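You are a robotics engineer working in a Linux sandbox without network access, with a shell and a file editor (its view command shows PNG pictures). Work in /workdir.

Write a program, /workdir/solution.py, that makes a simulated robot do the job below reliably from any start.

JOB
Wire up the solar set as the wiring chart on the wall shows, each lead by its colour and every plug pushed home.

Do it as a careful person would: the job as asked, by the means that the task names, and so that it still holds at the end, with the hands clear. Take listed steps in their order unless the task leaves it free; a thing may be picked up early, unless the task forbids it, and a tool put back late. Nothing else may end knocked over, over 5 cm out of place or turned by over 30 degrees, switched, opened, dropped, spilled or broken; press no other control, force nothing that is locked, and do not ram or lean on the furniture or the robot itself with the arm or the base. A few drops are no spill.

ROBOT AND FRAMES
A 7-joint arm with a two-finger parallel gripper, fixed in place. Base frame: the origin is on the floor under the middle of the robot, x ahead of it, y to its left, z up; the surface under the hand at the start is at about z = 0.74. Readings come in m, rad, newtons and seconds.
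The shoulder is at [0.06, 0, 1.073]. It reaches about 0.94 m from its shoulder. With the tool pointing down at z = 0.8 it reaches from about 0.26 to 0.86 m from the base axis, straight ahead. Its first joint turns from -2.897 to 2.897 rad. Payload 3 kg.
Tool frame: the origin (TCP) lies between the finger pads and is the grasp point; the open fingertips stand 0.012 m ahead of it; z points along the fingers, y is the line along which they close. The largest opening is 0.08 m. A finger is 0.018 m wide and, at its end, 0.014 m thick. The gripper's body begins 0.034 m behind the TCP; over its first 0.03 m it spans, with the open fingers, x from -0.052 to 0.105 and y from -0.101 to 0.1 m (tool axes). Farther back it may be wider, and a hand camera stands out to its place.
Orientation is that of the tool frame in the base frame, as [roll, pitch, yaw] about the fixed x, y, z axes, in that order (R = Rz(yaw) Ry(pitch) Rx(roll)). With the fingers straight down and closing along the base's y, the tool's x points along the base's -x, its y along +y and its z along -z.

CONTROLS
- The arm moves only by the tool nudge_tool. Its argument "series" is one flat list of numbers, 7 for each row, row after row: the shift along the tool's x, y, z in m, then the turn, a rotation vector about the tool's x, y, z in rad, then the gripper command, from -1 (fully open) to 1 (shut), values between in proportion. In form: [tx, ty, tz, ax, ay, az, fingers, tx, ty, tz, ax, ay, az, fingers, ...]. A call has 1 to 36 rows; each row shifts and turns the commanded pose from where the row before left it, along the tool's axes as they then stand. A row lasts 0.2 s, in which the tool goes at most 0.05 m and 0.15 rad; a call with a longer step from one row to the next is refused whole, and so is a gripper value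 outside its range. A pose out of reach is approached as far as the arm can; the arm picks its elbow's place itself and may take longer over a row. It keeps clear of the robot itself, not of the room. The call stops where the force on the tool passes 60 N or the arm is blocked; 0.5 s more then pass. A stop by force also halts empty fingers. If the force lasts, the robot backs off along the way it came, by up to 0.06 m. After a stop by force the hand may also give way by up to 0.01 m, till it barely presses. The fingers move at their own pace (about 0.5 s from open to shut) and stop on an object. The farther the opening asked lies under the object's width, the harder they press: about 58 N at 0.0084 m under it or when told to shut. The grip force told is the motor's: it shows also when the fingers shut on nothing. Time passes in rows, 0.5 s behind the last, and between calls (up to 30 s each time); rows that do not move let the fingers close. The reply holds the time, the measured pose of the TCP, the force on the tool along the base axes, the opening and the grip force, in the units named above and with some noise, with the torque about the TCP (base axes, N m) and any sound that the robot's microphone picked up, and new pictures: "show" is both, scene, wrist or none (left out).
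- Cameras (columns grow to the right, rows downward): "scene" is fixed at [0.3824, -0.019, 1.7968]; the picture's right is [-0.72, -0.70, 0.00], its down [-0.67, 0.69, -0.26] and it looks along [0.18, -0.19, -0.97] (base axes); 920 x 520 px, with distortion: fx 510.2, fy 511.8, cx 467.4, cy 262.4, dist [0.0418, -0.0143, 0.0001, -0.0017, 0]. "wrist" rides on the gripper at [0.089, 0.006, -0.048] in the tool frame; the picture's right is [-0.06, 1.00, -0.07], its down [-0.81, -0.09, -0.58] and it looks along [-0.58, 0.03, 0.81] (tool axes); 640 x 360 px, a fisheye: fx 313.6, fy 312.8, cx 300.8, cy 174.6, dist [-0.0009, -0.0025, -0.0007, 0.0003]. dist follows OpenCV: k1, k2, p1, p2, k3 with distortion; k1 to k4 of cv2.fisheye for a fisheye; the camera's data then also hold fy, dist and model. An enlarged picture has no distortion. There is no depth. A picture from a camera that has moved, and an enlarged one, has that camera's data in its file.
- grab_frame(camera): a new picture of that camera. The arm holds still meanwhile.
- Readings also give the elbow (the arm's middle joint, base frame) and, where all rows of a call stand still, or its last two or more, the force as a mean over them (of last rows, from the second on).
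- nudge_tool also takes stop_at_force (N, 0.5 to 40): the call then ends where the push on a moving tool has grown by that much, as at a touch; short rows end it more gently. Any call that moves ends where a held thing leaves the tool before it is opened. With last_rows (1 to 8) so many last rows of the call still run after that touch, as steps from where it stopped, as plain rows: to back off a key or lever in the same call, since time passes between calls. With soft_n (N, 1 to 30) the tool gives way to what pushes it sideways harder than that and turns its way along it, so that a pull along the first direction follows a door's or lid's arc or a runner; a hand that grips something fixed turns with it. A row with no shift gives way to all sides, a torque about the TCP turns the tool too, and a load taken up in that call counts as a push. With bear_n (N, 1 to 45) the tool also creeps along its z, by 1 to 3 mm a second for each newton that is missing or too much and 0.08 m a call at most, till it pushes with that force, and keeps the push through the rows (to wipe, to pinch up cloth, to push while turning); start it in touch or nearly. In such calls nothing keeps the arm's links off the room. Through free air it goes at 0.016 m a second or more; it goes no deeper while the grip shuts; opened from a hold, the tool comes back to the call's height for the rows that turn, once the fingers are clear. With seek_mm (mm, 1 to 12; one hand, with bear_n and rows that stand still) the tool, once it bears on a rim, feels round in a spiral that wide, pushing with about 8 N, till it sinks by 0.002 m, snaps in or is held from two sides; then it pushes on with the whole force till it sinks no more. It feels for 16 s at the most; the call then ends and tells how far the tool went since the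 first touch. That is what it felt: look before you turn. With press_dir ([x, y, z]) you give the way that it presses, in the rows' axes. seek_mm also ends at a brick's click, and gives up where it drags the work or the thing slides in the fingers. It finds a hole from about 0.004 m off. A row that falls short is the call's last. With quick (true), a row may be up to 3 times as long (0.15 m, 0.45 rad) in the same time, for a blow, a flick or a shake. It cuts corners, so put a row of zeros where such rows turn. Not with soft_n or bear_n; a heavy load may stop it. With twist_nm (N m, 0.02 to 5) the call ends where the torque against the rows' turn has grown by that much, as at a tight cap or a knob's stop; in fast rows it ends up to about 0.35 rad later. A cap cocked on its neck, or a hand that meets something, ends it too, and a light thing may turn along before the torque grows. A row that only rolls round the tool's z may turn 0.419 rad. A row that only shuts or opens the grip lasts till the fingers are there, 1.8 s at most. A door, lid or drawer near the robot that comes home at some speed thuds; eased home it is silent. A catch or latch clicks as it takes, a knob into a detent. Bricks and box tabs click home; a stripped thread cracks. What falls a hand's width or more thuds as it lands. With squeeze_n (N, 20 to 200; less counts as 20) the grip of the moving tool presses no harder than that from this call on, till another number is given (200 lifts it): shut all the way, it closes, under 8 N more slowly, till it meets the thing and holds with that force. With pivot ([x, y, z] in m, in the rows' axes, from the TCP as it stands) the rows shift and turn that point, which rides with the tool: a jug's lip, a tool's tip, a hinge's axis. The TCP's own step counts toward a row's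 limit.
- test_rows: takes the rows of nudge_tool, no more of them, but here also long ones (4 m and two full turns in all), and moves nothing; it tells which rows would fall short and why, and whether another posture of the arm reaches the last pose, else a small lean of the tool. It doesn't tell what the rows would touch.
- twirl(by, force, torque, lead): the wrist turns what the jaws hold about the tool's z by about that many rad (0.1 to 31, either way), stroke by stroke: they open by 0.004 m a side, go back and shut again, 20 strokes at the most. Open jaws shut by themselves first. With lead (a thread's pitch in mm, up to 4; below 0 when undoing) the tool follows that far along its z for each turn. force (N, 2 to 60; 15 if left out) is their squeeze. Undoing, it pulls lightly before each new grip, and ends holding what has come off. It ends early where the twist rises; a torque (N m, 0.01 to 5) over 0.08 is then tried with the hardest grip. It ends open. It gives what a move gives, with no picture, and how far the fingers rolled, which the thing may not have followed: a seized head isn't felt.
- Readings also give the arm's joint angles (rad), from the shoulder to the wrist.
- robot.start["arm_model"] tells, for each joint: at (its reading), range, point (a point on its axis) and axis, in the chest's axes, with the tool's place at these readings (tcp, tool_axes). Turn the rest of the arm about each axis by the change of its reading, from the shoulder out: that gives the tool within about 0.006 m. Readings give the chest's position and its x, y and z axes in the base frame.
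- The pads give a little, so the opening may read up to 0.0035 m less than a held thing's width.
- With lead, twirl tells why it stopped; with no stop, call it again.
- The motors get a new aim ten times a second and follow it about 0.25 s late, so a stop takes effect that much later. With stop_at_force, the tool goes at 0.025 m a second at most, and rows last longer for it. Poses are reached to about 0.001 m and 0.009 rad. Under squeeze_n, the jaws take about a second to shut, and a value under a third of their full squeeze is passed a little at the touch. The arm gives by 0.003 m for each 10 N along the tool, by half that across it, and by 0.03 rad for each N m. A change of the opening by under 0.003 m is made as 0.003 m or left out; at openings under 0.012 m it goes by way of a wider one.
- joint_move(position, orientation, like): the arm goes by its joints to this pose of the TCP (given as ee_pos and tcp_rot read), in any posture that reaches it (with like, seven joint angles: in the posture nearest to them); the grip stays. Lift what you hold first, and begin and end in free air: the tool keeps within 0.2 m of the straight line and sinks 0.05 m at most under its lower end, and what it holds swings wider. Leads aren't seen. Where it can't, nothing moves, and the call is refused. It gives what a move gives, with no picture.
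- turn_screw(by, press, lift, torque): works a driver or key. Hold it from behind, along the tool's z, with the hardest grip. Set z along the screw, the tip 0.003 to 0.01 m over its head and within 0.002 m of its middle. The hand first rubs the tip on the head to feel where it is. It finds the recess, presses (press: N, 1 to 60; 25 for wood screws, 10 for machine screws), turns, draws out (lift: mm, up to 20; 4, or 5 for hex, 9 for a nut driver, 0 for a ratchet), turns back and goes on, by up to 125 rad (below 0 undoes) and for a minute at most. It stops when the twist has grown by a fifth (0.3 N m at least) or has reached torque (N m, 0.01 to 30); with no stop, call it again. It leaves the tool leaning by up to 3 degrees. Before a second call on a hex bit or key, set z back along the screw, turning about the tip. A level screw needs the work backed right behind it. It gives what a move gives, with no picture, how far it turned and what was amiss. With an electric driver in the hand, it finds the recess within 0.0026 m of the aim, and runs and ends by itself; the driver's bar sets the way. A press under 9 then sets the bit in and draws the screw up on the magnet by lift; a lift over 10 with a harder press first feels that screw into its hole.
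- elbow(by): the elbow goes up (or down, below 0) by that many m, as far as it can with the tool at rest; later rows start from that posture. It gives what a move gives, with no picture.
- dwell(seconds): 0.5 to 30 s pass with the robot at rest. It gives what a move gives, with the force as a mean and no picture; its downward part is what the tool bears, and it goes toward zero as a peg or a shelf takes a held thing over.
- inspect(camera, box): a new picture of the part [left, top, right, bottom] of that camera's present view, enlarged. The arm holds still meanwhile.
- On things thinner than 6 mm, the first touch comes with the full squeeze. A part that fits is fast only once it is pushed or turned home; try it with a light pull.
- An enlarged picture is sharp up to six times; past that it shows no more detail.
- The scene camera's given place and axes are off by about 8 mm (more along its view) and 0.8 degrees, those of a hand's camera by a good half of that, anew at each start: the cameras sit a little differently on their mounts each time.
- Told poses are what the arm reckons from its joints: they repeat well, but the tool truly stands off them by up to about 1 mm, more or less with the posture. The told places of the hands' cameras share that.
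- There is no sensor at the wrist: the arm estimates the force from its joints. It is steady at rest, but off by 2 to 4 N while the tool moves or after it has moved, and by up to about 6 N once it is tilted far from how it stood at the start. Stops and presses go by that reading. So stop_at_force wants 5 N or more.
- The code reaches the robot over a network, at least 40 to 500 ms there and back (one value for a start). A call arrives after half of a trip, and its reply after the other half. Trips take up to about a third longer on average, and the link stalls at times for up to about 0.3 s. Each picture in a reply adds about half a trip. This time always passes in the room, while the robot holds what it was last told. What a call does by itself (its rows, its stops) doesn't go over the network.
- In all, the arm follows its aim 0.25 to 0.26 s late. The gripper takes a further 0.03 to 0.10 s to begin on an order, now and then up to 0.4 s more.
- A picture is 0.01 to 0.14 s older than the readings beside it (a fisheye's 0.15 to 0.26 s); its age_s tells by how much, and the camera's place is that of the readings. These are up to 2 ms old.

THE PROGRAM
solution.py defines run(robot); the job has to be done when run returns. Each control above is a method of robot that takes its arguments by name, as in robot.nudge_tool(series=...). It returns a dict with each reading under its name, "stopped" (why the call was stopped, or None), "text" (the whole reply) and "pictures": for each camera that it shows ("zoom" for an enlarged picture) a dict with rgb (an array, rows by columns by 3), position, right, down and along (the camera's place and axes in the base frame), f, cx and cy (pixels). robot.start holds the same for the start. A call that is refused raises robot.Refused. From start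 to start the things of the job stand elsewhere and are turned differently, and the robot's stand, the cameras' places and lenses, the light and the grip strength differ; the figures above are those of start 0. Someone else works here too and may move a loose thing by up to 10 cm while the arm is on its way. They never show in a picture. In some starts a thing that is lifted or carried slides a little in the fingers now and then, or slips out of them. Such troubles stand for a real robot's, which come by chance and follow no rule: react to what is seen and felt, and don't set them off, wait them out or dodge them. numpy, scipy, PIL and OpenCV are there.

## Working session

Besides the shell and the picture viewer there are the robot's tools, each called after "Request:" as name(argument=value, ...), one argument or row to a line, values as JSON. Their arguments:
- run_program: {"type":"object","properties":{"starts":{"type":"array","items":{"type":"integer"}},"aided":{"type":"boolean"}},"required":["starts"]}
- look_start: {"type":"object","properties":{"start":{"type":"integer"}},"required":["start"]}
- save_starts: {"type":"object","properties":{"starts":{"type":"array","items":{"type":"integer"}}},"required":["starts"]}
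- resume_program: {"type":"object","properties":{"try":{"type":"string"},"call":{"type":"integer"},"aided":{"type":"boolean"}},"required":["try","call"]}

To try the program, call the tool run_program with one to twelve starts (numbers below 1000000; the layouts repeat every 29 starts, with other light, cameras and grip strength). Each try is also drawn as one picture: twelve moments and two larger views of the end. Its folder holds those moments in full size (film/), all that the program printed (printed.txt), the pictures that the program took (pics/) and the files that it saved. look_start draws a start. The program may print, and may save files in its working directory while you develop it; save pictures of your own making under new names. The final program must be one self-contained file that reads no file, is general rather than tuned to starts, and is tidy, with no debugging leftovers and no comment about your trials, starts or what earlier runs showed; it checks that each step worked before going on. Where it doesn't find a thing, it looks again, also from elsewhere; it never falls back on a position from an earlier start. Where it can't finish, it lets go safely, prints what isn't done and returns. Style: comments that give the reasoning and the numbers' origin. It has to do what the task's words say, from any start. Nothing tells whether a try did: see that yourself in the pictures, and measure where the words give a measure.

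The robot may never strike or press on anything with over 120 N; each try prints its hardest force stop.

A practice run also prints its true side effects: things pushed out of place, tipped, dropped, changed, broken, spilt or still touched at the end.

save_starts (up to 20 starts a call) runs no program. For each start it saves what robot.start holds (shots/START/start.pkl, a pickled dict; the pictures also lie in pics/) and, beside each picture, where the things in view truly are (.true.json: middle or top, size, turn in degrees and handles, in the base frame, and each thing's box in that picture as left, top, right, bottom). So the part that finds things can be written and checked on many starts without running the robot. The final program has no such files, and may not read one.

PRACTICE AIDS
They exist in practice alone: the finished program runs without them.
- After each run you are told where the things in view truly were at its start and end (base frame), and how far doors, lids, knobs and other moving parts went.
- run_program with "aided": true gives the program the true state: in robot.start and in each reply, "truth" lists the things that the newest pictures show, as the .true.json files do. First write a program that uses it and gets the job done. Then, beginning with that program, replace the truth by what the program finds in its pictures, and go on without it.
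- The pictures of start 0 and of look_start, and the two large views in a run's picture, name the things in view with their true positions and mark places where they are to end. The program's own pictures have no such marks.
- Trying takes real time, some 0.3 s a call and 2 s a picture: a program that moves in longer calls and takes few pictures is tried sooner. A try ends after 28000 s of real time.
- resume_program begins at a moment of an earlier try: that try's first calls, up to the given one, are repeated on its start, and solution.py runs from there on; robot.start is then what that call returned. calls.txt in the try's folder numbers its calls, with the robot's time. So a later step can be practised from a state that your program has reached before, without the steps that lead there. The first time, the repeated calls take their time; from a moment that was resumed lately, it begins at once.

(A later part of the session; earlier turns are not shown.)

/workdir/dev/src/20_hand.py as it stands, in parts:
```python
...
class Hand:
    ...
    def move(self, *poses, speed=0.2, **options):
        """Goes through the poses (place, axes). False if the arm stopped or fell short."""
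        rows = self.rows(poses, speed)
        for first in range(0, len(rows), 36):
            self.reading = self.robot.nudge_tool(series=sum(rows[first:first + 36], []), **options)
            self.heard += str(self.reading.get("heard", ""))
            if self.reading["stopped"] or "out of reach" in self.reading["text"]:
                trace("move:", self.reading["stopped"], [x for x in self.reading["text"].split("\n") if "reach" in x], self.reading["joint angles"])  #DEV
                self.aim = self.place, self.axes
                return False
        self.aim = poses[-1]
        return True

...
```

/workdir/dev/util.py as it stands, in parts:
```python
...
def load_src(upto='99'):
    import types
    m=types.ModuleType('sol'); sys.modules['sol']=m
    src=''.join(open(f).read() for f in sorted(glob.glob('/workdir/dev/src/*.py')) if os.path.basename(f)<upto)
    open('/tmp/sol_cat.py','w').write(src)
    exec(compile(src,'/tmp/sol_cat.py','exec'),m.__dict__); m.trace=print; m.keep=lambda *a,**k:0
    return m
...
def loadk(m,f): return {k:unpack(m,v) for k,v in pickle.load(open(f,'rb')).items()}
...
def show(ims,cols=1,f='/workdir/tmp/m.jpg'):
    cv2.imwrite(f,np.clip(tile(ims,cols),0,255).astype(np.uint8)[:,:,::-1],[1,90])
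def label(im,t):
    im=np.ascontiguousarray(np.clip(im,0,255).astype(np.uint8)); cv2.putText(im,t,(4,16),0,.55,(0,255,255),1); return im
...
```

Request:
run_program(
  starts=[0,11,15,16,18,28],
)

```text
start 0: the program ran to its end; ended at 361 s after 254 calls; force stops 1, the hardest at 60 N; side effects: none; picture: runs/010_start0/film.png
truly, at the start (base frame, m): yellow lead middle [0.425, 0.013, 0.742]; yellow plug middle [0.476, 0.2, 0.746], turned -97.0 degrees; yellow plug middle [0.582, -0.084, 0.746], turned -52.0 degrees; red lead middle [0.482, -0.335, 0.742]; red plug middle [0.512, -0.544, 0.746], turned -129.0 degrees; red plug middle [0.668, -0.255, 0.746], turned -113.0 degrees; white lead middle [0.545, -0.457, 0.742]; white plug middle [0.579, -0.343, 0.746], turned -74.0 degrees; white plug middle [0.637, -0.484, 0.746], turned -18.0 degrees; green lead middle [0.468, 0.002, 0.742]; green plug middle [0.534, -0.015, 0.746], turned -20.0 degrees; green plug middle [0.529, 0.12, 0.746], turned -42.0 degrees
truly, at the end (base frame, m): yellow lead middle [0.445, 0.008, 0.748]; yellow plug middle [0.506, 0.162, 0.746], turned -104.0 degrees; yellow plug middle [0.63, -0.088, 0.779], turned -84.0 degrees; red lead middle [0.493, -0.407, 0.748]; red plug middle [0.675, -0.48, 0.779], turned -83.0 degrees; red plug middle [0.556, -0.243, 0.746], turned -74.0 degrees; white lead middle [0.504, -0.08, 0.755]; white plug middle [0.618, 0.022, 0.778], turned -83.0 degrees; white plug middle [0.521, -0.208, 0.746], turned -103.0 degrees; green lead middle [0.519, -0.122, 0.763]; green plug middle [0.558, -0.037, 0.746], turned 89.0 degrees; green plug middle [0.64, -0.173, 0.778], turned -83.0 degrees
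home 0 fails 12

start 11: the program ran to its end; ended at 762 s after 402 calls; force stops 0; side effects: none; picture: runs/010_start11/film.png
truly, at the start (base frame, m): yellow lead middle [0.353, 0.464, 0.748]; yellow plug middle [0.329, 0.602, 0.752], turned -87.0 degrees; yellow plug middle [0.596, 0.36, 0.752], turned -107.0 degrees; red lead middle [0.634, 0.21, 0.749]; red plug middle [0.837, 0.074, 0.752], turned -82.0 degrees; red plug middle [0.617, 0.398, 0.752], turned -100.0 degrees; white lead middle [0.705, 0.174, 0.748]; white plug middle [0.756, 0.29, 0.752], turned -68.0 degrees; white plug middle [0.803, 0.136, 0.752], turned -58.0 degrees; green lead middle [0.447, 0.416, 0.748]; green plug middle [0.517, 0.459, 0.752], turned 17.0 degrees; green plug middle [0.385, 0.542, 0.752], turned -5.0 degrees
truly, at the end (base frame, m): yellow lead middle [0.386, 0.325, 0.719]; yellow plug middle [0.368, 0.455, 0.753], turned -53.0 degrees; yellow plug middle [0.587, 0.365, 0.752], turned -51.0 degrees; red lead middle [0.647, 0.172, 0.748]; red plug middle [0.844, 0.097, 0.752], turned -49.0 degrees; red plug middle [0.585, 0.392, 0.752], turned -58.0 degrees; white lead middle [0.706, 0.174, 0.748]; white plug middle [0.756, 0.29, 0.752], turned -68.0 degrees; white plug middle [0.803, 0.136, 0.752], turned -58.0 degrees; green lead middle [0.731, 0.272, 0.832]; green plug middle [0.794, 0.262, 0.787], turned 134.0 degrees; green plug middle [0.691, 0.373, 0.788], turned -45.0 degrees
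home 2 fails 11

start 15: the program ran to its end; ended at 723 s after 412 calls; force stops 0; side effects: none; picture: runs/010_start15/film.png
truly, at the start (base frame, m): yellow lead middle [0.091, 0.461, 0.749]; yellow plug middle [-0.09, 0.541, 0.753], turned 16.0 degrees; yellow plug middle [0.228, 0.629, 0.753], turned 1.0 degrees; red lead middle [0.545, 0.447, 0.75]; red plug middle [0.681, 0.59, 0.753], turned 34.0 degrees; red plug middle [0.277, 0.445, 0.753], turned 75.0 degrees; white lead middle [0.412, 0.522, 0.75]; white plug middle [0.344, 0.61, 0.753], turned -19.0 degrees; white plug middle [0.517, 0.597, 0.753], turned -13.0 degrees; green lead middle [0.073, 0.526, 0.75]; green plug middle [0.064, 0.613, 0.753], turned 70.0 degrees; green plug middle [-0.039, 0.551, 0.753], turned 29.0 degrees
truly, at the end (base frame, m): yellow lead middle [0.06, 0.542, 0.762]; yellow plug middle [-0.068, 0.676, 0.786], turned -2.0 degrees; yellow plug middle [0.198, 0.665, 0.786], turned -2.0 degrees; red lead middle [0.493, 0.512, 0.755]; red plug middle [0.679, 0.589, 0.753], turned 2.0 degrees; red plug middle [0.327, 0.661, 0.786], turned -2.0 degrees; white lead middle [0.171, 0.549, 0.763]; white plug middle [0.078, 0.602, 0.753], turned 3.0 degrees; white plug middle [0.241, 0.663, 0.787], turned -1.0 degrees; green lead middle [0.012, 0.503, 0.752]; green plug middle [-0.086, 0.526, 0.754], turned 111.0 degrees; green plug middle [-0.061, 0.489, 0.753], turned 48.0 degrees
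home 2 fails 13

start 16: the program ran to its end; ended at 1207 s after 515 calls; force stops 0; side effects: none; picture: runs/010_start16/film.png
truly, at the start (base frame, m): yellow lead middle [0.353, 0.398, 0.752]; yellow plug middle [0.222, 0.591, 0.756], turned 0.0 degrees; yellow plug middle [0.555, 0.427, 0.756], turned -48.0 degrees; red lead middle [0.704, 0.194, 0.752]; red plug middle [0.929, 0.127, 0.756], turned -82.0 degrees; red plug middle [0.682, 0.388, 0.756], turned -54.0 degrees; white lead middle [0.704, 0.178, 0.755]; white plug middle [0.7, 0.246, 0.756], turned -72.0 degrees; white plug middle [0.84, 0.2, 0.756], turned -51.0 degrees; green lead middle [0.373, 0.545, 0.753]; green plug middle [0.497, 0.55, 0.756], turned -39.0 degrees; green plug middle [0.353, 0.667, 0.756], turned -39.0 degrees
truly, at the end (base frame, m): yellow lead middle [0.368, 0.407, 0.752]; yellow plug middle [0.33, 0.596, 0.756], turned -42.0 degrees; yellow plug middle [0.549, 0.414, 0.756], turned -38.0 degrees; red lead middle [0.651, 0.182, 0.752]; red plug middle [0.835, 0.173, 0.756], turned -39.0 degrees; red plug middle [0.63, 0.351, 0.756], turned -69.0 degrees; white lead middle [0.48, 0.359, 0.758]; white plug middle [0.449, 0.496, 0.756], turned -30.0 degrees; white plug middle [0.618, 0.284, 0.759], turned -95.0 degrees; green lead middle [0.534, 0.284, 0.756]; green plug middle [0.534, 0.419, 0.756], turned 148.0 degrees; green plug middle [0.591, 0.299, 0.757], turned -174.0 degrees
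home 0 fails 17

start 18: the program ran to its end; ended at 728 s after 388 calls; force stops 0; side effects: none; picture: runs/010_start18/film.png
truly, at the start (base frame, m): yellow lead middle [0.634, 0.385, 0.744]; yellow plug middle [0.5, 0.446, 0.748], turned -43.0 degrees; yellow plug middle [0.803, 0.352, 0.748], turned 16.0 degrees; red lead middle [0.586, 0.034, 0.74]; red plug middle [0.754, -0.043, 0.748], turned -43.0 degrees; red plug middle [0.549, 0.287, 0.748], turned -16.0 degrees; white lead middle [0.569, 0.196, 0.745]; white plug middle [0.64, 0.314, 0.748], turned -74.0 degrees; white plug middle [0.654, 0.131, 0.748], turned -89.0 degrees; green lead middle [0.396, 0.351, 0.745]; green plug middle [0.498, 0.296, 0.748], turned -57.0 degrees; green plug middle [0.435, 0.482, 0.748], turned -56.0 degrees; camping cup middle [0.175, 0.644, 0.779], turned -32.0 degrees; camping cup middle [0.097, 0.564, 0.779], turned -45.0 degrees; camping bowl middle [0.274, 0.684, 0.767], turned -81.0 degrees
truly, at the end (base frame, m): yellow lead middle [0.553, 0.3, 0.753]; yellow plug middle [0.611, 0.365, 0.781], turned -46.0 degrees; yellow plug middle [0.536, 0.398, 0.748], turned 72.0 degrees; red lead middle [0.58, 0.043, 0.738]; red plug middle [0.751, 0.0, 0.749], turned -36.0 degrees; red plug middle [0.53, 0.283, 0.748], turned -13.0 degrees; white lead middle [0.57, 0.202, 0.745]; white plug middle [0.639, 0.315, 0.748], turned -86.0 degrees; white plug middle [0.658, 0.13, 0.748], turned -90.0 degrees; green lead middle [0.622, 0.193, 0.759]; green plug middle [0.507, 0.303, 0.749], turned -162.0 degrees; green plug middle [0.772, 0.191, 0.779], turned 131.0 degrees
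home 0 fails 14

start 28: the program ran to its end; ended at 367 s after 212 calls; force stops 0; side effects: none; picture: runs/010_start28/film.png
truly, at the start (base frame, m): yellow lead middle [0.322, 0.415, 0.74]; yellow plug middle [0.303, 0.601, 0.744], turned -63.0 degrees; yellow plug middle [0.525, 0.362, 0.744], turned -48.0 degrees; red lead middle [0.697, 0.255, 0.742]; red plug middle [0.847, 0.122, 0.744], turned -63.0 degrees; red plug middle [0.801, 0.432, 0.744], turned -83.0 degrees; white lead middle [0.63, 0.189, 0.74]; white plug middle [0.689, 0.311, 0.744], turned -80.0 degrees; white plug middle [0.717, 0.12, 0.744], turned -66.0 degrees; green lead middle [0.373, 0.411, 0.74]; green plug middle [0.493, 0.438, 0.744], turned -24.0 degrees; green plug middle [0.297, 0.532, 0.744], turned -3.0 degrees
truly, at the end (base frame, m): yellow lead middle [0.373, 0.447, 0.75]; yellow plug middle [0.366, 0.634, 0.775], turned -45.0 degrees; yellow plug middle [0.555, 0.443, 0.775], turned -45.0 degrees; red lead middle [0.605, 0.158, 0.748]; red plug middle [0.833, 0.168, 0.775], turned -45.0 degrees; red plug middle [0.582, 0.289, 0.744], turned -82.0 degrees; white lead middle [0.564, 0.37, 0.751]; white plug middle [0.549, 0.271, 0.746], turned 116.0 degrees; white plug middle [0.584, 0.414, 0.775], turned -45.0 degrees; green lead middle [0.573, 0.263, 0.754]; green plug middle [0.723, 0.277, 0.775], turned -44.0 degrees; green plug middle [0.44, 0.357, 0.744], turned 32.0 degrees
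home 5 fails 0
```

```bash
cd /workdir/runs; cut -c1-260 010_start28/trace.txt; echo; cut -c1-230 010_start16/trace.txt | head -50
```

```text
survey [ 6  5 10 10  9  8  8  5] 61 [0.2097 0.4543] [-1.4059 -0.404  -3.2205 -2.0751  0.6049 -7.2954]
frame change [ 0.0051  0.0021 -0.0034] -2.8572922847171176 size 0.9286134320205307
sockets [[   2.0485   -0.2506   -0.2143   -0.0879    0.0318    0.2704    1.2171    1.1721]
 [ 329.8962  174.9133   61.2884   20.4443  -20.445   -61.2876 -175.0119 -329.7777]
 [  37.1017   37.2163   37.1817   37.1638   37.1469   37.0857   37.0463   37.4419]] {'yellow': [0, 2], 'green': [4, 6], 'red': [5, 7], 'white': [1, 3]} frame [0.6081 0.4094 0.7366] [0.7053 0.7089]

== k11 t=47 {} set() {'yellow': [(-92.0, 26.0, -3, 0.07), (-79.0, 352.0, -16, 0.09)], 'green': [(-60.0, 103.0, 21, 0.07), (-132.0, 309.0, 43, 0.08)], 'red': [(-34.0, -372.0, -19, 0.1)], 'white': [(-12.0, -127.0, -34, 0.08), (-128.0, -282.0, -23, 0.09)]}
tug red end [ 0.0068 -0.0916  0.0058] length 0.17500000000000002 spot [-0.1262 -0.1551  0.0058] goal [-0.245  -0.3     0.0058] [ 82.9592  25.      10.     -43.3462]
move: stopped in row 15: the force on the tool changed by as much as was asked; the commanded pose now lies on the row's line, as far along as the tool got [] [0.372, 0.744, -0.047, 1.84, 0.234, 0.695, -2.527]
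tug grip [-0.1266 -0.1601  0.0158] 0.0025
  heard 

== k12 t=82 {} set() {'yellow': [(-92.0, 26.0, -2, 0.08), (-79.0, 352.0, -16, 0.09)], 'green': [(-60.0, 103.0, 21, 0.07), (-132.0, 309.0, 43, 0.09)], 'red': [(13.0, -115.0, 2, 0.05), (-59.0, -382.0, 40, 0.09)], 'white': [(-14.0, -131.0, -36, 0.08), (-128.0, -2
plug_in yellow Plug(middle=array([-0.0789,  0.352 ,  0.0058]), heading=np.float64(-0.2841759330060718), misfit=np.float64(0.09210956221324668)) -> 0
  close [Plug(middle=array([-0.0788,  0.3512,  0.0058]), heading=np.float64(-0.3035682992124542), misfit=np.float64(0.03959048557748814))]
  grip [ 0.1206 -0.1134  0.1273] 0.0105 -0.0011076679002566345 roll 0.0 [1.309, 0.749, -0.147, 1.925, -1.131, 0.246, 1.812]
move: stopped in row 21: the force on the tool changed by as much as was asked; the commanded pose now lies on the row's line, as far along as the tool got [] [1.051, 0.778, 0.007, 1.815, -1.038, 0.15, 1.271]
  push 14 [ 0.9971  0.4891 -0.4978] [-2.5421  1.4205  0.5   ] snap stopped in row 21: the force on the tool changed by as much as was asked; the commanded pose now lies on the row's line, as far along as the tool got 0.0105
  heard snap

== k16 t=119 {0: 'yellow'} {0} {'yellow': [(-91.0, 26.0, -4, 0.07)], 'green': [(-60.0, 103.0, 21, 0.07), (-131.0, 309.0, 43, 0.08)], 'red': [(12.0, -115.0, 2, 0.05), (-59.0, -382.0, 40, 0.1)], 'white': [(-14.0, -131.0, -35, 0.08), (-128.0, -282.0, -24, 0.09)]}
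plug_in yellow Plug(middle=array([-0.0915,  0.0258,  0.0058]), heading=np.float64(-0.06199294754575568), misfit=np.float64(0.07400329946516213)) -> 2
  close [Plug(middle=array([-0.092 ,  0.0257,  0.0058]), heading=np.float64(-0.06329507521631017), misfit=np.float64(0.06056480296495222))]
  grip [-0.795   1.2836 -0.1727] 0.0105 -0.0011076679002566345 roll 0.0 [0.532, 0.696, 0.148, 2.311, 0.134, -0.346, -0.241]
move: stopped in row 22: the force on the tool changed by as much as was asked; the commanded pose now lies on the row's line, as far along as the tool got [] [0.67, 0.707, 0.082, 2.089, 0.155, -0.138, -0.227]
  push 14 [ 0.1156  0.3326 -0.1779] [-1.6237  1.0647 -0.6   ] snap stopped in row 22: the force on the tool changed by as much as was asked; the commanded pose now lies on the row's line, as far along as the tool got 0.0105
  heard snap

== k20 t=155 {0: 'yellow', 2: 'yellow'} {0, 2} {'green': [(-60.0, 103.0, 21, 0.07), (-132.0, 309.0, 43, 0.08)], 'red': [(13.0, -114.0, 2, 0.04), (-59.0, -382.0, 39, 0.1)], 'white': [(-14.0, -131.0, -36, 0.08), (-128.0, -282.0, -24, 0.09)]}
plug_in white Plug(middle=array([-0.1275, -0.2819,  0.0058]), heading=np.float64(-0.420805878422307), misfit=np.float64(0.09136508890012722)) -> 3
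  close [Plug(middle=array([-0.1285, -0.2815,  0.0058]), heading=np.float64(-0.38457106691446796), misfit=np.float64(0.03493608922338422))]
  grip [-0.3817  1.5393 -0.3727] 0.0105 -0.0011076679002566345 roll 0.0 [-0.037, 0.812, 0.286, 2.004, 0.513, -0.145, -0.815]
move: stopped in row 18: the force on the tool changed by as much as was asked; the commanded pose now lies on the row's line, as far along as the tool got [] [0.574, 0.719, 0.19, 2.042, 0.663, -0.129, -0.778]
  push 14 [-4.0008  0.6693 -0.76  ] [-0.7769  0.3555  0.8   ]  stopped in row 18: the force on the tool changed by as much as was asked; the commanded pose now lies on the row's line, as far along as the tool got 0.0105
move: stopped in row 10: the force on the tool changed by as much as was asked; the commanded pose now lies on the row's line, as far along as the tool got [] [0.583, 0.723, 0.178, 2.028, 0.656, -0.112, -0.773]
  push 20 [-0.1129  0.1646 -0.46  ] [-4.0254  2.0606  2.8   ] snap stopped in row 10: the force on the tool changed by as much as was asked; the commanded pose now lies on the row's line, as far along as the tool got 0.0105
  heard snap

== k24 t=207 {0: 'yellow', 2: 'yellow', 3: 'white'} {0, 2, 3} {'green': [(-60.0, 103.0, 21, 0.07), (-132.0, 308.0, 43, 0.08)], 'red': [(8.0, -104.0, -55, 0.07), (-57.0, -382.0, -17, 0.11)], 'white': [(-62.0, -92.0, -148, 0.1)]}
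tug red end [-0.0615 -0.3797  0.0058] length 0.015 spot [-0.0749 -0.3749  0.0058] goal [-0.125  -0.32    0.0058] [-11.258 -25.     28.     11.258]
move: stopped in row 15: the force on the tool changed by as much as was asked; the commanded pose now lies on the row's line, as far along as the tool got [] [0.166, 1.002, -0.028, 1.569, 0.225, 0.093, -0.225]
tug grip [-0.0793 -0.3709  0.017 ] 0.0099
  heard snap

== k25 t=236 {0: 'yellow', 2: 'yellow', 3: 'white'} {0, 2, 3} {'green': [(-60.0, 103.0, 21, 0.07), (-131.0, 309.0, 43, 0.08)], 'red': [(8.0, -104.0, -55, 0.07), (-100.0, -330.0, -15, 0.1)], 'white': [(-62.0, -92.0, -148, 0.1)]}
plug_in red Plug(middle=array([-0.0999, -0.3296,  0.0058]), heading=np.float64(-0.2626203144219801), misfit=np.float64(0.09675593964161469)) -> 7
  close [Plug(middle=array([-0.1001, -0.3291,  0.0058]), heading=np.float64(-0.24450128302998309), misfit=np.float64(0.05050593981291433))]
  grip [-0.1052  0.8859  0.0273] 0.0105 -0.0011076679002566345 roll 0.0 [-0.033, 0.888, 0.237, 1.778, 0.588, 0.056, -1.049]
move: stopped in row 18: the force on the tool changed by as much as was asked; the commanded pose now lies on the row's line, as far along as the tool got [] [0.059, 0.976, 0.168, 1.463, 0.463, 0.354, -1.073]
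  push 14 [-4.6503 -0.1898 -0.638 ] [ 0.5625 -1.2742 -0.5   ]  stopped in row 18: the force on the tool changed by as much as was asked; the commanded pose now lies on the row's line, as far along as the tool got 0.0105
move: stopped in row 9: the force on the tool changed by as much as was asked; the commanded pose now lies on the row's line, as far along as the tool got [] [0.063, 0.981, 0.164, 1.45, 0.457, 0.367, -1.063]
  push 20 [-2.9533 -0.1941 -0.438 ] [ 0.9169 -0.9215  0.    ]  stopped in row 9: the force on the tool changed by as much as was asked; the commanded pose now lies on the row's line, as far along as the tool got 0.0105
move: stopped in row 12: the force on the tool changed by as much as was asked; the commanded pose now lies on the row's line, as far along as the tool got [] [0.066, 0.99, 0.161, 1.431, 0.45, 0.379, -1.056]
  push 28 [ 0.9363  0.0084 -0.538 ] [-2.5445  0.4306  0.9   ] snap stopped in row 12: the force on the tool changed by as much as was asked; the commanded pose now lies on the row's line, as far along as the tool got 0.0105
  heard snap

== k29 t=279 {0: 'yellow', 2: 'yellow', 3: 'white', 7: 'red'} {0, 2, 3, 7} {'green': [(-60.0, 103.0, 21, 0.07), (-132.0, 309.0, 43, 0.08)], 'red': [(8.0, -104.0, -55, 0.07)], 'white': [(-62.0, -92.0, -149, 0.1)]}
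tug red end [ 0.0048 -0.1018  0.0058] length 0.095 spot [-0.0722 -0.0553  0.0058] goal [-0.205  -0.04    0.0058] [-10.5194   0.      10.      -5.8902]
move: stopped in row 14: the force on the tool changed by as much as was asked; the commanded pose now lies on the row's line, as far along as the tool got [] [0.52, 0.707, 0.017, 2.025, 0.028, 0.244, -0.099]
tug grip [-0.0776 -0.0528  0.0156] 0.0021
  heard snap

== k30 t=309 {0: 'yellow', 2: 'yellow', 3: 'white', 7: 'red'} {0, 2, 3, 7} {'green': [(-60.0, 103.0, 22, 0.07), (-132.0, 309.0, 43, 0.08)], 'red': [(8.0, -353.0, -2, 0.07)], 'white': [(2.0, 22.0, -1, 0.06)]}
plug_in green Plug(middle=array([-0.0603,  0.103 ,  0.0058]), heading=np.float64(0.3769294058405497), misfit=np.float64(0.07001964034710827)) -> 6
  close [Plug(middle=array([-0.0602,  0.1027,  0.0058]), heading=np.float64(0.3673070010549595), misfit=np.float64(0.03736589937651407))]
  grip [-0.8805  1.3465 -0.3727] 0.0107 -0.0009076679002566358 roll 0.0 [0.346, 0.782, 0.497, 2.173, 0.527, -0.218, -1.054]
move: stopped in row 23: the force on the tool changed by as much as was asked; the commanded pose now lies on the row's line, as far along as the tool got [] [0.225, 0.813, 0.215, 1.815, 0.565, 0.099, -0.998]
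  push 14 [ 0.5692 -0.1826 -0.3424] [-1.2012  0.3565  1.8   ] snap stopped in row 23: the force on the tool changed by as much as was asked; the commanded pose now lies on the row's line, as far along as the tool got 0.0105
  heard snap

== k34 t=358 {0: 'yellow', 2: 'yellow', 3: 'white', 6: 'green', 7: 'red'} {0, 2, 3, 6, 7} {'green': [(7.0, -187.0, -1, 0.05)], 'red': [(8.0, -353.0, 0, 0.06)], 'white': [(2.0, 22.0, 0, 0.06)]}

== k35 t=362 {0: 'yellow', 2: 'yellow', 3: 'white', 6: 'green', 7: 'red'} {0, 2, 3, 6, 7} {'green': [(8.0, -198.0, 0, 0.05)], 'red': [(8.0, -364.0, -2, 0.07)], 'white': [(4.0, 12.0, -1, 0.05)]}

== k36 t=367 {0: 'yellow', 2: 'yellow', 3: 'white', 6: 'green', 7: 'red'} {0, 2, 3, 6, 7} {'green': [(7.0, -176.0, 1, 0.08)], 'red': [(8.0, -342.0, 0, 0.07)], 'white': [(-140.0, -54.0, 164, 0.08)]}

survey [ 6  4  9 10  9  8  8  5] 59 [0.2089 0.5203] [-1.4798  3.3087 -0.3935  7.2478 -3.4775  0.9384]
frame change [0.0089 0.013  0.0089] -4.156331234323924 size 0.950455934969181
sockets [[   1.3778   -0.3637   -0.1506   -0.069     0.0241    0.1955    0.7366    0.7223]
 [ 329.628   174.7317   62.7256   20.9556  -20.947   -62.7341 -174.7839 -329.4692]
 [  37.8061   37.9772   37.9622   38.0174   38.0636   38.0297   38.0218   38.406 ]] {'yellow': [0, 2], 'green': [4, 6], 'red': [5, 7], 'white': [1, 3]} frame [0.6433 0.4572 0.7489] [0.6449 0.7643]

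== k11 t=64 {} set() {'yellow': [(-78.0, 48.0, -8, 0.08), (-168.0, 408.0, 42, 0.1)], 'green': [(-21.0, 172.0, 2, 0.09), (-25.0, 357.0, 2, 0.11)], 'red': [(-26.0, -75.0, -13, 0.09), (-67.0, -433.0, -42, 0.1)], 'white': [(-123.0, -1
plug_in yellow Plug(middle=array([-0.0782,  0.0477,  0.0059]), heading=np.float64(-0.14740151611229102), misfit=np.float64(0.08054863622307015)) -> 2
  close [Plug(middle=array([-0.0785,  0.0478,  0.0059]), heading=np.float64(-0.14804256429381546), misfit=np.float64(0.060027408557099995))]
  grip [-0.4843  1.2904  0.8173] 0.0109 -0.0009806991871147627 roll 0.0 [0.71, 0.74, -0.005, 2.103, -0.045, -0.19, 0.04]
move: stopped in row 16: the force on the tool changed by as much as was asked; the commanded pose now lies on the row's line, as far along as the tool got [] [0.586, 0.763, 0.141, 1.918, -0.122, -0.01, -0.08]
  push 14 [-5.1574  0.548  -0.3218] [-0.6974  0.9816  1.1   ]  stopped in row 16: the force on the tool changed by as much as was asked; the commanded pose now lies on the row's line, as far along as the tool got 0.0108
  seek [-4.1423 -0.0347  3.1782] [-9.1015  1.1261  1.61  ] 
move: stopped in row 8: the force on the tool changed by as much as was asked; the commanded pose now lies on the row's line, as far along as the tool got [] [0.574, 0.763, 0.154, 1.906, -0.126, 0.01, -0.091]
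  push 20 [-2.5636 -0.6653  2.2782] [-2.4362  0.5613  3.5   ]  stopped in row 8: the force on the tool changed by as much as was asked; the commanded pose now lies on the row's line, as far along as the tool got 0.0109
move: stopped in row 8: the force on the tool changed by as much as was asked; the commanded pose now lies on the row's line, as far along as the tool got [] [0.574, 0.763, 0.155, 1.901, -0.126, 0.026, -0.093]
  push 28 [-2.4872 -0.6008  2.2782] [-7.3515  0.3391  5.3   ]  stopped in row 8: the force on the tool changed by as much as was asked; the commanded pose now lies on the row's line, as far along as the tool got 0.0109
  SETBACK the plug did not go home [-0.1089  0.0625  0.0493] [-0.4968  1.6743  1.1   ] 0.0108
move: stopped in row 9: the force on the tool changed by as much as was asked; the commanded pose now lies on the row's line, as far along as the tool got [] [0.574, 0.719, 0.119, 2.164, -0.127, -0.223, -0.093]
  heard 

== k15 t=138 {} set() {'yellow': [(-93.0, 62.0, 4, 0.08), (-168.0, 408.0, 40, 0.1)], 'green': [(-21.0, 172.0, 2, 0.09), (-25.0, 357.0, 1, 0.1)], 'red': [(-26.0, -75.0, -13, 0.09), (-67.0, -433.0, -42, 0.09)], 'white': [(-123.0, -1
plug_in red Plug(middle=array([-0.026 , -0.075 ,  0.0059]), heading=np.float64(-0.23203501944182747), misfit=np.float64(0.09386181809191285)) -> 5
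  close [Plug(middle=array([-0.0268, -0.0749,  0.0059]), heading=np.float64(-0.24498376104282826), misfit=np.float64(0.05288282945285829))]
  grip [0.91   0.0766 0.4173] 0.0109 -0.0009806991871147627 roll 0.0 [0.517, 0.88, 0.052, 1.782, 0.094, -0.003, -0.178]
move: stopped in row 18: the force on the tool changed by as much as was asked; the commanded pose now lies on the row's line, as far along as the tool got [] [0.323, 0.834, 0.258, 1.791, 0.003, 0.082, -0.421]
  push 14 [-4.0292  0.2053 -0.3893] [-0.695   2.6846  0.1   ]  stopped in row 18: the force on the tool changed by as much as was asked; the commanded pose now lies on the row's line, as far along as the tool got 0.0109
move: stopped in row 7: the force on the tool changed by as much as was asked; the commanded pose now lies on the row's line, as far along as the tool got [] [0.323, 0.838, 0.258, 1.785, 0.003, 0.084, -0.419]
  push 20 [-2.749   0.2388 -0.2893] [-2.5055  1.4187  0.6   ]  stopped in row 7: the force on the tool changed by as much as was asked; the commanded pose now lies on the row's line, as far along as the tool got 0.0109
move: stopped in row 9: the force on the tool changed by as much as was asked; the commanded pose now lies on the row's line, as far along as the tool got [] [0.319, 0.84, 0.262, 1.78, 0.002, 0.093, -0.422]
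  push 28 [-2.1973  0.0501 -0.1893] [-1.2898  1.5286  1.4   ]  stopped in row 9: the force on the tool changed by as much as was asked; the commanded pose now lies on the row's line, as far along as the tool got 0.0109
  SETBACK the plug did not go home [-0.1102 -0.0634  0.05  ] [1.3399 0.738  1.1   ] 0.0109
  heard 

== k19 t=196 {} set() {'yellow': [(-93.0, 62.0, 4, 0.08), (-168.0, 408.0, 40, 0.1)], 'green': [(-21.0, 172.0, 2, 0.09), (-25.0, 356.0, 2, 0.09)], 'red': [(-95.0, -64.0, -7, 0.07), (-67.0, -433.0, -41, 0.1)], 'white': [(-123.0, -18
plug_in yellow Plug(middle=array([-0.0929,  0.0617,  0.0059]), heading=np.float64(0.06272446859783631), misfit=np.float64(0.08232390451182764)) -> 2
  close [Plug(middle=array([-0.0937,  0.0618,  0.0059]), heading=np.float64(0.06225245336562235), misfit=np.float64(0.061615972526660394))]
  grip [-0.2982  0.2187  0.6173] 0.0109 -0.0009806991871147627 roll 0.0 [0.473, 0.735, 0.283, 2.15, 0.262, -0.201, -0.565]
move: stopped in row 20: the force on the tool changed by as much as was asked; the commanded pose now lies on the row's line, as far along as the tool got [] [0.696, 0.757, 0.084, 1.908, 0.288, 0.002, -0.419]
  push 14 [-4.7466  0.3713 -0.0218] [-1.433  -0.1624  0.7   ]  stopped in row 20: the force on the tool changed by as much as was asked; the commanded pose now lies on the row's line, as far along as the tool got 0.0109
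move: stopped in row 7: the force on the tool changed by as much as was asked; the commanded pose now lies on the row's line, as far along as the tool got [] [0.684, 0.757, 0.094, 1.902, 0.286, 0.009, -0.422]
  push 20 [-4.042   0.3116 -0.1218] [-2.0325 -0.5374  2.4   ]  stopped in row 7: the force on the tool changed by as much as was asked; the commanded pose now lies on the row's line, as far along as the tool got 0.0109
move: stopped in row 12: the force on the tool changed by as much as was asked; the commanded pose now lies on the row's line, as far along as the tool got [] [0.696, 0.763, 0.082, 1.894, 0.286, 0.01, -0.41]
  push 28 [-1.7396  0.6842 -0.0218] [-1.562  -0.0096  0.8   ]  stopped in row 12: the force on the tool changed by as much as was asked; the commanded pose now lies on the row's line, as far along as the tool got 0.0109
  SETBACK the plug did not go home [-0.1103  0.0622  0.0495] [0.6473 0.9386 1.2   ] 0.0108
move: stopped in row 9: the force on the tool changed by as much as was asked; the commanded pose now lies on the row's line, as far along as the tool got [] [0.534, 0.728, 0.229, 2.161, 0.258, -0.232, -0.469]
  heard 

== k23 t=256 {} set() {'yellow': [(-94.0, 61.0, 3, 0.09), (-168.0, 408.0, 40, 0.1)], 'green': [(-22.0, 172.0, 2, 0.09), (-25.0, 357.0, 2, 0.1)], 'red': [(-95.0, -64.0, -7, 0.07), (-67.0, -433.0, -41, 0.1)], 'white': [(-124.0, -181
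plug_in red Plug(middle=array([-0.095 , -0.0637,  0.0059]), heading=np.float64(-0.1286245619882358), misfit=np.float64(0.07303477865787537)) -> 5
```

```bash
cd /workdir/dev; sed -i 's/trace("move:", self.reading\["stopped"\], /"as was asked" in str(self.reading["stopped"]) or trace("move:", self.reading["stopped"], /' src/20_hand.py
for s in 0 11 15 16 18; do echo "#### $s"; grep -E "^plug_in|  push|  seek|SETBACK|^tug [ygrw][er][lde]|^move: stopped in row [0-9]*: [^t]|passed" ../runs/010_start$s/trace.txt | sed -E 's/stopped in row.*got//; s/Plug\(middle=array//; s/, heading.*->/ ->/; s/([0-9]\.[0-9])[0-9]+ /\1 /g; s/ +/ /g' | tr '\n' ' ' | sed 's/plug_in/\nplug_in/g' | cut -c1-420 | head -9; echo; done
```

```text
#### 0

plug_in yellow ([-0.0608, 0.0745, 0.0061]) -> 2  push 14 [ 0.2 0.4 -0.2718] [ 0.2 0.7 -0.2 ] snap 0.0112 
plug_in red ([-0.1 , -0.3762, 0.0061]) -> 7  push 14 [ 1.0 -0.0 -0.0 ] [-0.6 -0.9 1.6 ] snap 0.0112 
plug_in green ([-0.0915, 0.2831, 0.0061]) -> 4  push 14 [ 0.6 0.2 -0.1729] [-1.2 0.1 0.9 ] snap 0.0112 
plug_in white ([-0.0922, -0.1836, 0.0061]) -> 1  push 14 [-3.9 0.2 -1.3 ] [-0.1 -0.9 2.7 ] 0.0112  push 20 [ 0.2 0.2 -1.4 ] [-3.8 -3.2 0.2 ] snap 0.0112 tug yellow end [-0.2 0.1 0.0061] length 0.0 spot [-0.2 0.1 0.0061] goal [-0.2 0.1 0.0061] [ 114.9 0. 10. -100. ] move: stopped in row 15: the force on the tool passed its limit at 60 N (the readings are from after the stop); the commanded pose is now the measured one

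#### 11

plug_in red ([-0.1 , -0.3 , 0.0067]) -> 7  SETBACK a pose is out of reach [-0.1 -0.2 0.3186] [ 1.0 -0.8 -0.6 ] 0.08 
plug_in yellow ([-0.0939, 0.0312, 0.0067]) -> 2  push 14 [-5.3 0.1 0.0733] [ 0.3 1.0 -0.2 ] 0.0131  seek [-2.9 -1.3 1.1733] [-8.0 0.2 -0.4 ]   push 20 [-1.3 -0.8 -1.3267] [ 0.5 -1.1 0.7 ] 0.0131  push 28 [-0.6 -0.5 -2.4267] [ 0.1 -0.1 -0.1 ] 0.0131  SETBACK the plug did not go home [-0.1 0.0 0.0487] [-1.1 -0.1 -0.8 ] 0.0131 
plug_in green ([-0.1224, 0.3101, 0.0067]) -> 4  push 14 [-4.0 -0.5 0.6881] [ 0.2 -0.7 -1.4 ] 0.0131  push 20 [-2.2 -0.3 0.3881] [ 0.6 -0.7 -1.3 ] 0.0131  push 28 [ 1.3 -0.4 -1.0119] [-3.8 0.0 0.4 ] snap 0.0131 
plug_in green ([-0.0 , 0.1388, 0.0067]) -> 6  push 14 [-4.5 -0.6 -0.3849] [-0.3 -1.4 -1.2 ] 0.0131  push 20 [-3.6 -0.5 -0.6849] [-0.6 -0.4 -0.9 ] 0.0131  push 28 [ 0.3 -0.7 -0.6849] [-3.6 0.5 -1. ] snap 0.0131 
plug_in white ([-0.0956, -0.2749, 0.0067]) -> 3  SETBACK a pose is out of reach [-0.0 -0.2 0.3058] [ 0.1 -0.2 -0.6 ] 0.0242 tug yellow end [-0.1 0.3 0.0067] length 0.0 spot [-0.1 0.3 0.0067] goal [-0.2 0.3 0.0067] [ 7.7 25. 28. -7.7518] 
plug_in yellow ([-0.1509, 0.3525, 0.0067]) -> 0  SETBACK the fingers do not hold the plug's body [-0.1 0.3 0.0165] [ 0.2 0.3 -0.3 ] 0.0145 tug yellow end [-0.1 0.3 0.0067] length 0.0 spot [-0.1 0.3 0.0067] goal [-0.2 0.3 0.0067] [ 6.7 25. 10. -6.7712] 
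plug_in yellow ([-0.1843, 0.3286, 0.0067]) -> 0  SETBACK the fingers do not hold the plug's body [-0.1 0.3 0.0172] [ 1.4 -1.2 0.3 ] 0.0147 tug yellow end [-0.1 0.3 0.0067] length 0.0 spot [-0.1 0.3 0.0067] goal [-0.2 0.3 0.0067] [ 3.3 25. 10. -3.3611] 
plug_in yellow ([-0.2048, 0.3067, 0.0067]) -> 0  SETBACK the fingers do not hold the plug's body [-0.2 0.3 0.0154] [-0.7 -0.3 0.0 ] 0.0145 tug red end [-0.1 -0.3 0.0067] length 0.0 spot [-0.1 -0.3 0.0067] goal [-0.1 -0.3 0.0067] [-45. 0. 10. 45.] 

#### 15

plug_in yellow ([-0.1484, 0.3 , 0.0061]) -> 0  push 14 [-4.6 -0.0 -0.0032] [-0.6 -0.7 1.2 ] 0.0114  push 20 [-3.2 -0.0 0.2968] [ 0.1 -0.0 0.4 ] 0.0114  push 28 [ 1.5 -0.0 0.0968] [-1.8 -0.1 1. ] snap 0.0114 
plug_in white ([-0.0682, -0.2572, 0.0061]) -> 3  push 14 [-7.2 -0.5 -0.8063] [-1.8 0.3 0. ] 0.0112  seek [-6.5 -2.1 -1.2063] [-9.8 0.9 2.1 ]   push 20 [-6.4 -2.1 -1.1063] [-1.2 0.4 1.9 ] 0.0112  push 28 [-3.8 -2.0 -0.9063] [-0.0 0.9 -1.6 ] 0.0112  SETBACK the plug did not go home [-0.1 -0.0 0.0496] [-0.4 1.3 0.9 ] 0.0112 
plug_in yellow ([-0.0387, 0.0439, 0.0061]) -> 2  push 14 [-5.1 -0.5 -0.1108] [-0.1 0.9 1. ] 0.0114  seek [-4.2 0.3 3.3892] [-9.1 1.3 1.2 ]   push 20 [-3.8 0.4 3.4892] [-1.6 0.7 1. ] 0.0114  push 28 [-3.0 0.3 2.9892] [-1.2 1.7 0. ] 0.0114  SETBACK the plug did not go home [-0.1 0.0 0.0491] [0.1 0.2 2.2 ] 0.0114 
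plug_in yellow ([-0.1526, 0.0352, 0.0061]) -> 2  push 14 [-4.6 -0.7 -0.4108] [-3.0 -0.6 2.3 ] 0.0114  push 20 [-3.2 -0.3 -0.2108] [-2.7 -1.0 2.5 ] 0.0114  push 28 [ 1.4 -0.4 -0.6108] [-2.4 -0.0 2.6 ] snap 0.0114 tug green end [-0.1 0.1 0.0061] length 0.0 spot [-0.1 0.1 0.0061] goal [-0.1 0.2 0.0061] [-148.8 180. 10. 84.6 ]  SETBACK todo [-0.2 0. 0.4198] [-0.2 0.3 1.3 ] 0.0234  SETBACK todo [-0.2 0. 0.4197] [-0.2 0.3 
plug_in red ([-0.2274, -0.0265, 0.0061]) -> 5  push 14 [-4.1 -0.4 -0.0608] [-0.5 -1.0 -0.7 ] 0.0114  push 20 [-3.6 -0.5 -0.2608] [-1.9 -2.0 0.4 ] 0.0114  push 28 [ 1.3 -0.6 -0.2608] [-5.0 1.5 2.6 ] snap 0.0114 
plug_in white ([-0.1 , -0.0409, 0.0061]) -> 3  push 14 [-7.3 -0.0 -0.1063] [ 0.2 1.3 -0.2 ] 0.0112  seek [-6.0 -0.4 2.9937] [-8.8 0.4 0.6 ]   push 20 [-5.8 -0.6 3.2937] [-0.5 0.9 0. ] 0.0112  push 28 [-5.7 -0.7 3.4937] [-4.0 1.7 2.7 ] 0.0112  SETBACK the plug did not go home [-0.1 0.0 0.0491] [-0.0 0.6 1.5 ] 0.0112 
plug_in white ([-0.0899, 0.0165, 0.0061]) -> 3  push 14 [-3.9 -0.4 -0.6063] [ 0.4 0.9 -0.6 ] 0.0114  push 20 [-3.4 -0.4 -0.6063] [-0.8 0.8 0.2 ] 0.0114  push 28 [-1.3 -0.5 -1.0063] [-1.7 -2.6 -0.5 ] 0.0114  SETBACK the plug did not go home [-0.1 0.0 0.0494] [-1.7 0.2 1.5 ] 0.0114 
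plug_in white ([-0.1071, 0.1044, 0.0061]) -> 1  push 14 [-5.9 0.2 -0.3543] [-2.6 -0.4 1.5 ] 0.0114  seek [-4.4 -1.1 2.4457] [-8.8 0.5 1.6 ]   push 20 [-3.4 -0.9 2.3457] [-3.2 2.2 3.9 ] 0.0114  push 28 [-3.4 -0.9 2.3457] [-3.0 1.0 3.1 ] 0.0114  SETBACK the plug did not go home [-0.1 0.1 0.0496] [-0.5 0.7 0.9 ] 0.0114 

#### 16

plug_in yellow ([-0.0782, 0.0477, 0.0059]) -> 2  push 14 [-5.1 0.5 -0.3218] [-0.6 0.9 1.1 ] 0.0108  seek [-4.1 -0.0 3.1782] [-9.1 1.1 1.6 ]   push 20 [-2.5 -0.6 2.2782] [-2.4 0.5 3.5 ] 0.0109  push 28 [-2.4 -0.6 2.2782] [-7.3 0.3 5.3 ] 0.0109  SETBACK the plug did not go home [-0.1 0.0 0.0493] [-0.4 1.6 1.1 ] 0.0108 
plug_in red ([-0.0 , -0.0 , 0.0059]) -> 5  push 14 [-4.0 0.2 -0.3893] [-0.6 2.6 0.1 ] 0.0109  push 20 [-2.7 0.2 -0.2893] [-2.5 1.4 0.6 ] 0.0109  push 28 [-2.1 0.0 -0.1893] [-1.2 1.5 1.4 ] 0.0109  SETBACK the plug did not go home [-0.1 -0.0 0.0 ] [1.3 0.7 1.1 ] 0.0109 
plug_in yellow ([-0.0929, 0.0617, 0.0059]) -> 2  push 14 [-4.7 0.3 -0.0218] [-1.4 -0.1 0.7 ] 0.0109  push 20 [-4.0 0.3 -0.1218] [-2.0 -0.5 2.4 ] 0.0109  push 28 [-1.7 0.6 -0.0218] [-1.5 -0.0 0.8 ] 0.0109  SETBACK the plug did not go home [-0.1 0.0 0.0495] [0.6 0.9 1.2 ] 0.0108 
plug_in red ([-0.0 , -0.0637, 0.0059]) -> 5  push 14 [-4.8 -0.6 -0.3893] [-2.1 1.6 1. ] 0.0108  push 20 [-3.6 -0.5 -0.9893] [-1.6 -0.5 2.6 ] 0.0108  push 28 [-2.7 -0.3 -1.2893] [-5.4 -0.1 1.8 ] 0.0108  SETBACK the plug did not go home [-0.1 -0.0 0.0499] [0.7 0.6 0.7 ] 0.0108 
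plug_in white ([-0.0688, -0.3168, 0.0059]) -> 3  SETBACK a pose is out of reach [-0.1 -0.2 0.3184] [-0.0 2.0 2.2 ] 0.0238 
plug_in green ([-0.0245, 0.3566, 0.0059]) -> 4  push 14 [-5.1 0.6 -0.2233] [-3.3 1.9 0.2 ] 0.0109  seek [-3.4 -0.3 3.6767] [-9.2 1.1 0.4 ]   push 20 [-3.2 -0.5 3.9767] [-3.9 0.1 0.9 ] 0.0109  push 28 [-3.2 -0.5 3.9767] [-5.4 0.1 3.6 ] 0.0109  SETBACK the plug did not go home [-0.1 0.0 0.0501] [-2.4 -0.3 1.2 ] 0.0109 
plug_in yellow ([-0.1 , 0.4079, 0.0059]) -> 0  SETBACK seen from close by, the plug cannot be taken [-0.0 0.3 0.2993] [0.3 0.7 0.2 ] 0.0239 
plug_in green ([-0.0919, 0.0102, 0.0059]) -> 6  push 14 [-8.5 0.0 -0.4814] [-2.7 -0.0 0.8 ] 0.0121  seek [-7.3 -2.7 -3.3814] [-9.5 0.6 0.4 ]   push 20 [-6.9 -3.4 -4.6814] [-7.0 1.8 3.3 ] 0.0113  push 28 [-6.8 -3.3 -4.5814] [-8.7 1.9 2.3 ] 0.0113  SETBACK the plug did not go home [-0.1 -0.1 0.0 ] [-1.1 -2.0 -0.5 ] 0.011 

#### 18
tug yellow end [0.0 0.1 0.0 ] length 0.0 spot [-0.0 0.1 0.0 ] goal [-0.1 0.1 0.006] [ 1.0 0. 28. -16.2 ] tug yellow end [0.0 0.1 0.0 ] length 0.0 spot [-0.0 0.1 0.0 ] goal [-0.1 0.2 0.006] [-24.2 25. 28. 4.8863] tug yellow end [-0.2 0.1 0.0 ] length 0.1 spot [-0.1 0.2 0.0 ] goal [-0.1 -0.2 0.006] [144.3 205. 10. -36.2913] 
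plug_in red ([-0.1901, -0.3312, 0.0 ]) -> 7  push 14 [-6.5 -0.0 -0.2493] [-1.9 -1.9 -0.6 ] 0.0115  seek [-4.2 -1.0 3.0507] [-7.8 -0.7 -0.6 ]   push 20 [-3.9 -1.7 3.6507] [-2.0 1.2 -1.4 ] 0.0115  push 28 [-3.3 -2.4 3.3507] [-5.4 3.2 0.3 ] 0.0115  SETBACK the plug did not go home [-0.1 -0.3 0.0496] [ 1.5 -0.1 -2.1 ] 0.0115 
plug_in red ([-0.0933, -0.3298, 0.0 ]) -> 7  SETBACK a pose is out of reach [-0.0 -0.3 0.3044] [-0.4 -0.2 0.2 ] 0.0245 
plug_in yellow ([-0.1186, -0.0993, 0.0 ]) -> 2  push 14 [-6.1 0.0 0.0839] [-0.3 -0.7 -0.7 ] 0.0119  seek [-3.9 -1.7 3.1839] [-7.6 -0.1 -1.3 ]   push 20 [ 0.7 -1.1 0.9839] [-3.7 0.1 -3.2 ] snap 0.0115 
plug_in green ([-0.0619, 0.2697, 0.0 ]) -> 4  push 14 [-6.4 -0.0 -0.0493] [-0.8 -0.8 -1.3 ] 0.0115  seek [-3.7 -3.1 1.0507] [-7.6 -0.2 -0.9 ]   push 20 [-2.9 -3.3 0.1507] [1.8 0.9 2.1 ] 0.0115  push 28 [-3.0 -3.3 -0.4493] [-20.5 4.0 6.1 ] None 0.0115  SETBACK the plug did not go home [-0.1 -0.0 0.0487] [ 0.0 -0.9 -1.2 ] 0.0115 tug yellow end [-0.1 0.0 0.0 ] length 0.0 spot [-0.1 0.0 0.0 ] goal [-0.2 0.2 0.006] [-68.3
plug_in green ([-0.0 , -0.0582, 0.0 ]) -> 6  push 14 [-6.0 0.0 -0.2694] [-0.0 0.9 -1.1 ] 0.0115  seek [-4.0 -0.2 4.0306] [-7.6 -0.2 -1.7 ]   push 20 [-4.0 -0.1 3.9306] [-1.2 -2.0 -1. ] 0.0115  push 28 [-4.0 -0.0 3.9306] [-0.7 -2.5 -1.8 ] 0.0115  SETBACK the plug did not go home [-0.1 -0.2 0.0509] [ 1.5 0.1 -0.1 ] 0.0115 
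plug_in green ([-0.0923, -0.2035, 0.0 ]) -> 6  push 14 [-5.0 -0.4 0.4306] [ 0.3 -0.0 0.5 ] 0.0115  seek [-3.9 1.8 1.1306] [-6.9 -0.2 -0.2 ]   push 20 [-2.8 1.1 -0.2694] [ 0.3 -3.3 -3.4 ] 0.0115  push 28 [-0.4 0.5 -0.0694] [ 0.2 -3.1 -4.7 ] 0.0115  SETBACK the plug did not go home [-0.1 -0.2 0.0499] [1.5 0.8 0. ] 0.0  SETBACK todo [-0.2 -0.0 0.4196] [ 1.9 -0.1 -1.3 ] 0.0241  SETBACK todo [-0.2 -0.0 0.4196] [ 1.8 -0.1 
plug_in white ([-0.1429, -0.1366, 0.0 ]) -> 3  SETBACK seen from close by, the plug cannot be taken [-0.0 -0.1 0.2992] [0.1 1.1 0.3 ] 0.0241 tug red end [-0.0 -0.3 0.0 ] length 0.0 spot [-0.1 -0.3 0.0 ] goal [-0.1 -0.3 0.006] [-0.2 0. 10. 0.2101] 
plug_in red ([-0.1214, -0.2977, 0.0 ]) -> 7  push 14 [-3.2 -0.2 -0.3493] [-0.8 -1.4 -0.9 ] 0.0115  push 20 [-2.2 -0.8 -0.0493] [-0.0 -3.1 -2.5 ] 0.0115  push 28 [-1.7 -0.8 -1.5493] [-3.2 -3.5 -2.8 ] 0.0115  SETBACK the plug did not go home [-0.1 -0.3 0.0514] [ 0.2 0.1 -1. ] 0.0112  SETBACK the cord was missed [-0.1 -0.0 0.0176] [-0.6 -2.9 -0.0 ] 0.0 tug red end [-0.0 -0.3 0.0 ] length 0.0 spot [-0.1 -0.3 0.0 ] goal [
```

```bash
cd /workdir/dev; cat > held.py <<'E'
from util import *
m=load_src()
ims=[]
for r in sys.argv[2:]:
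    for f in sorted(glob.glob(f'../runs/{r}/k*_held.pkl'))[:int(sys.argv[1])]:
        k=loadk(m,f); ims.append(label(cv2.resize(k['view'].rgb,(300,300)),r[9:]+' '+os.path.basename(f)[:4]))
show(ims,6)
E
python3 held.py 6 010_start28 010_start16 010_start0 010_start18
```

```text
(no output)
```

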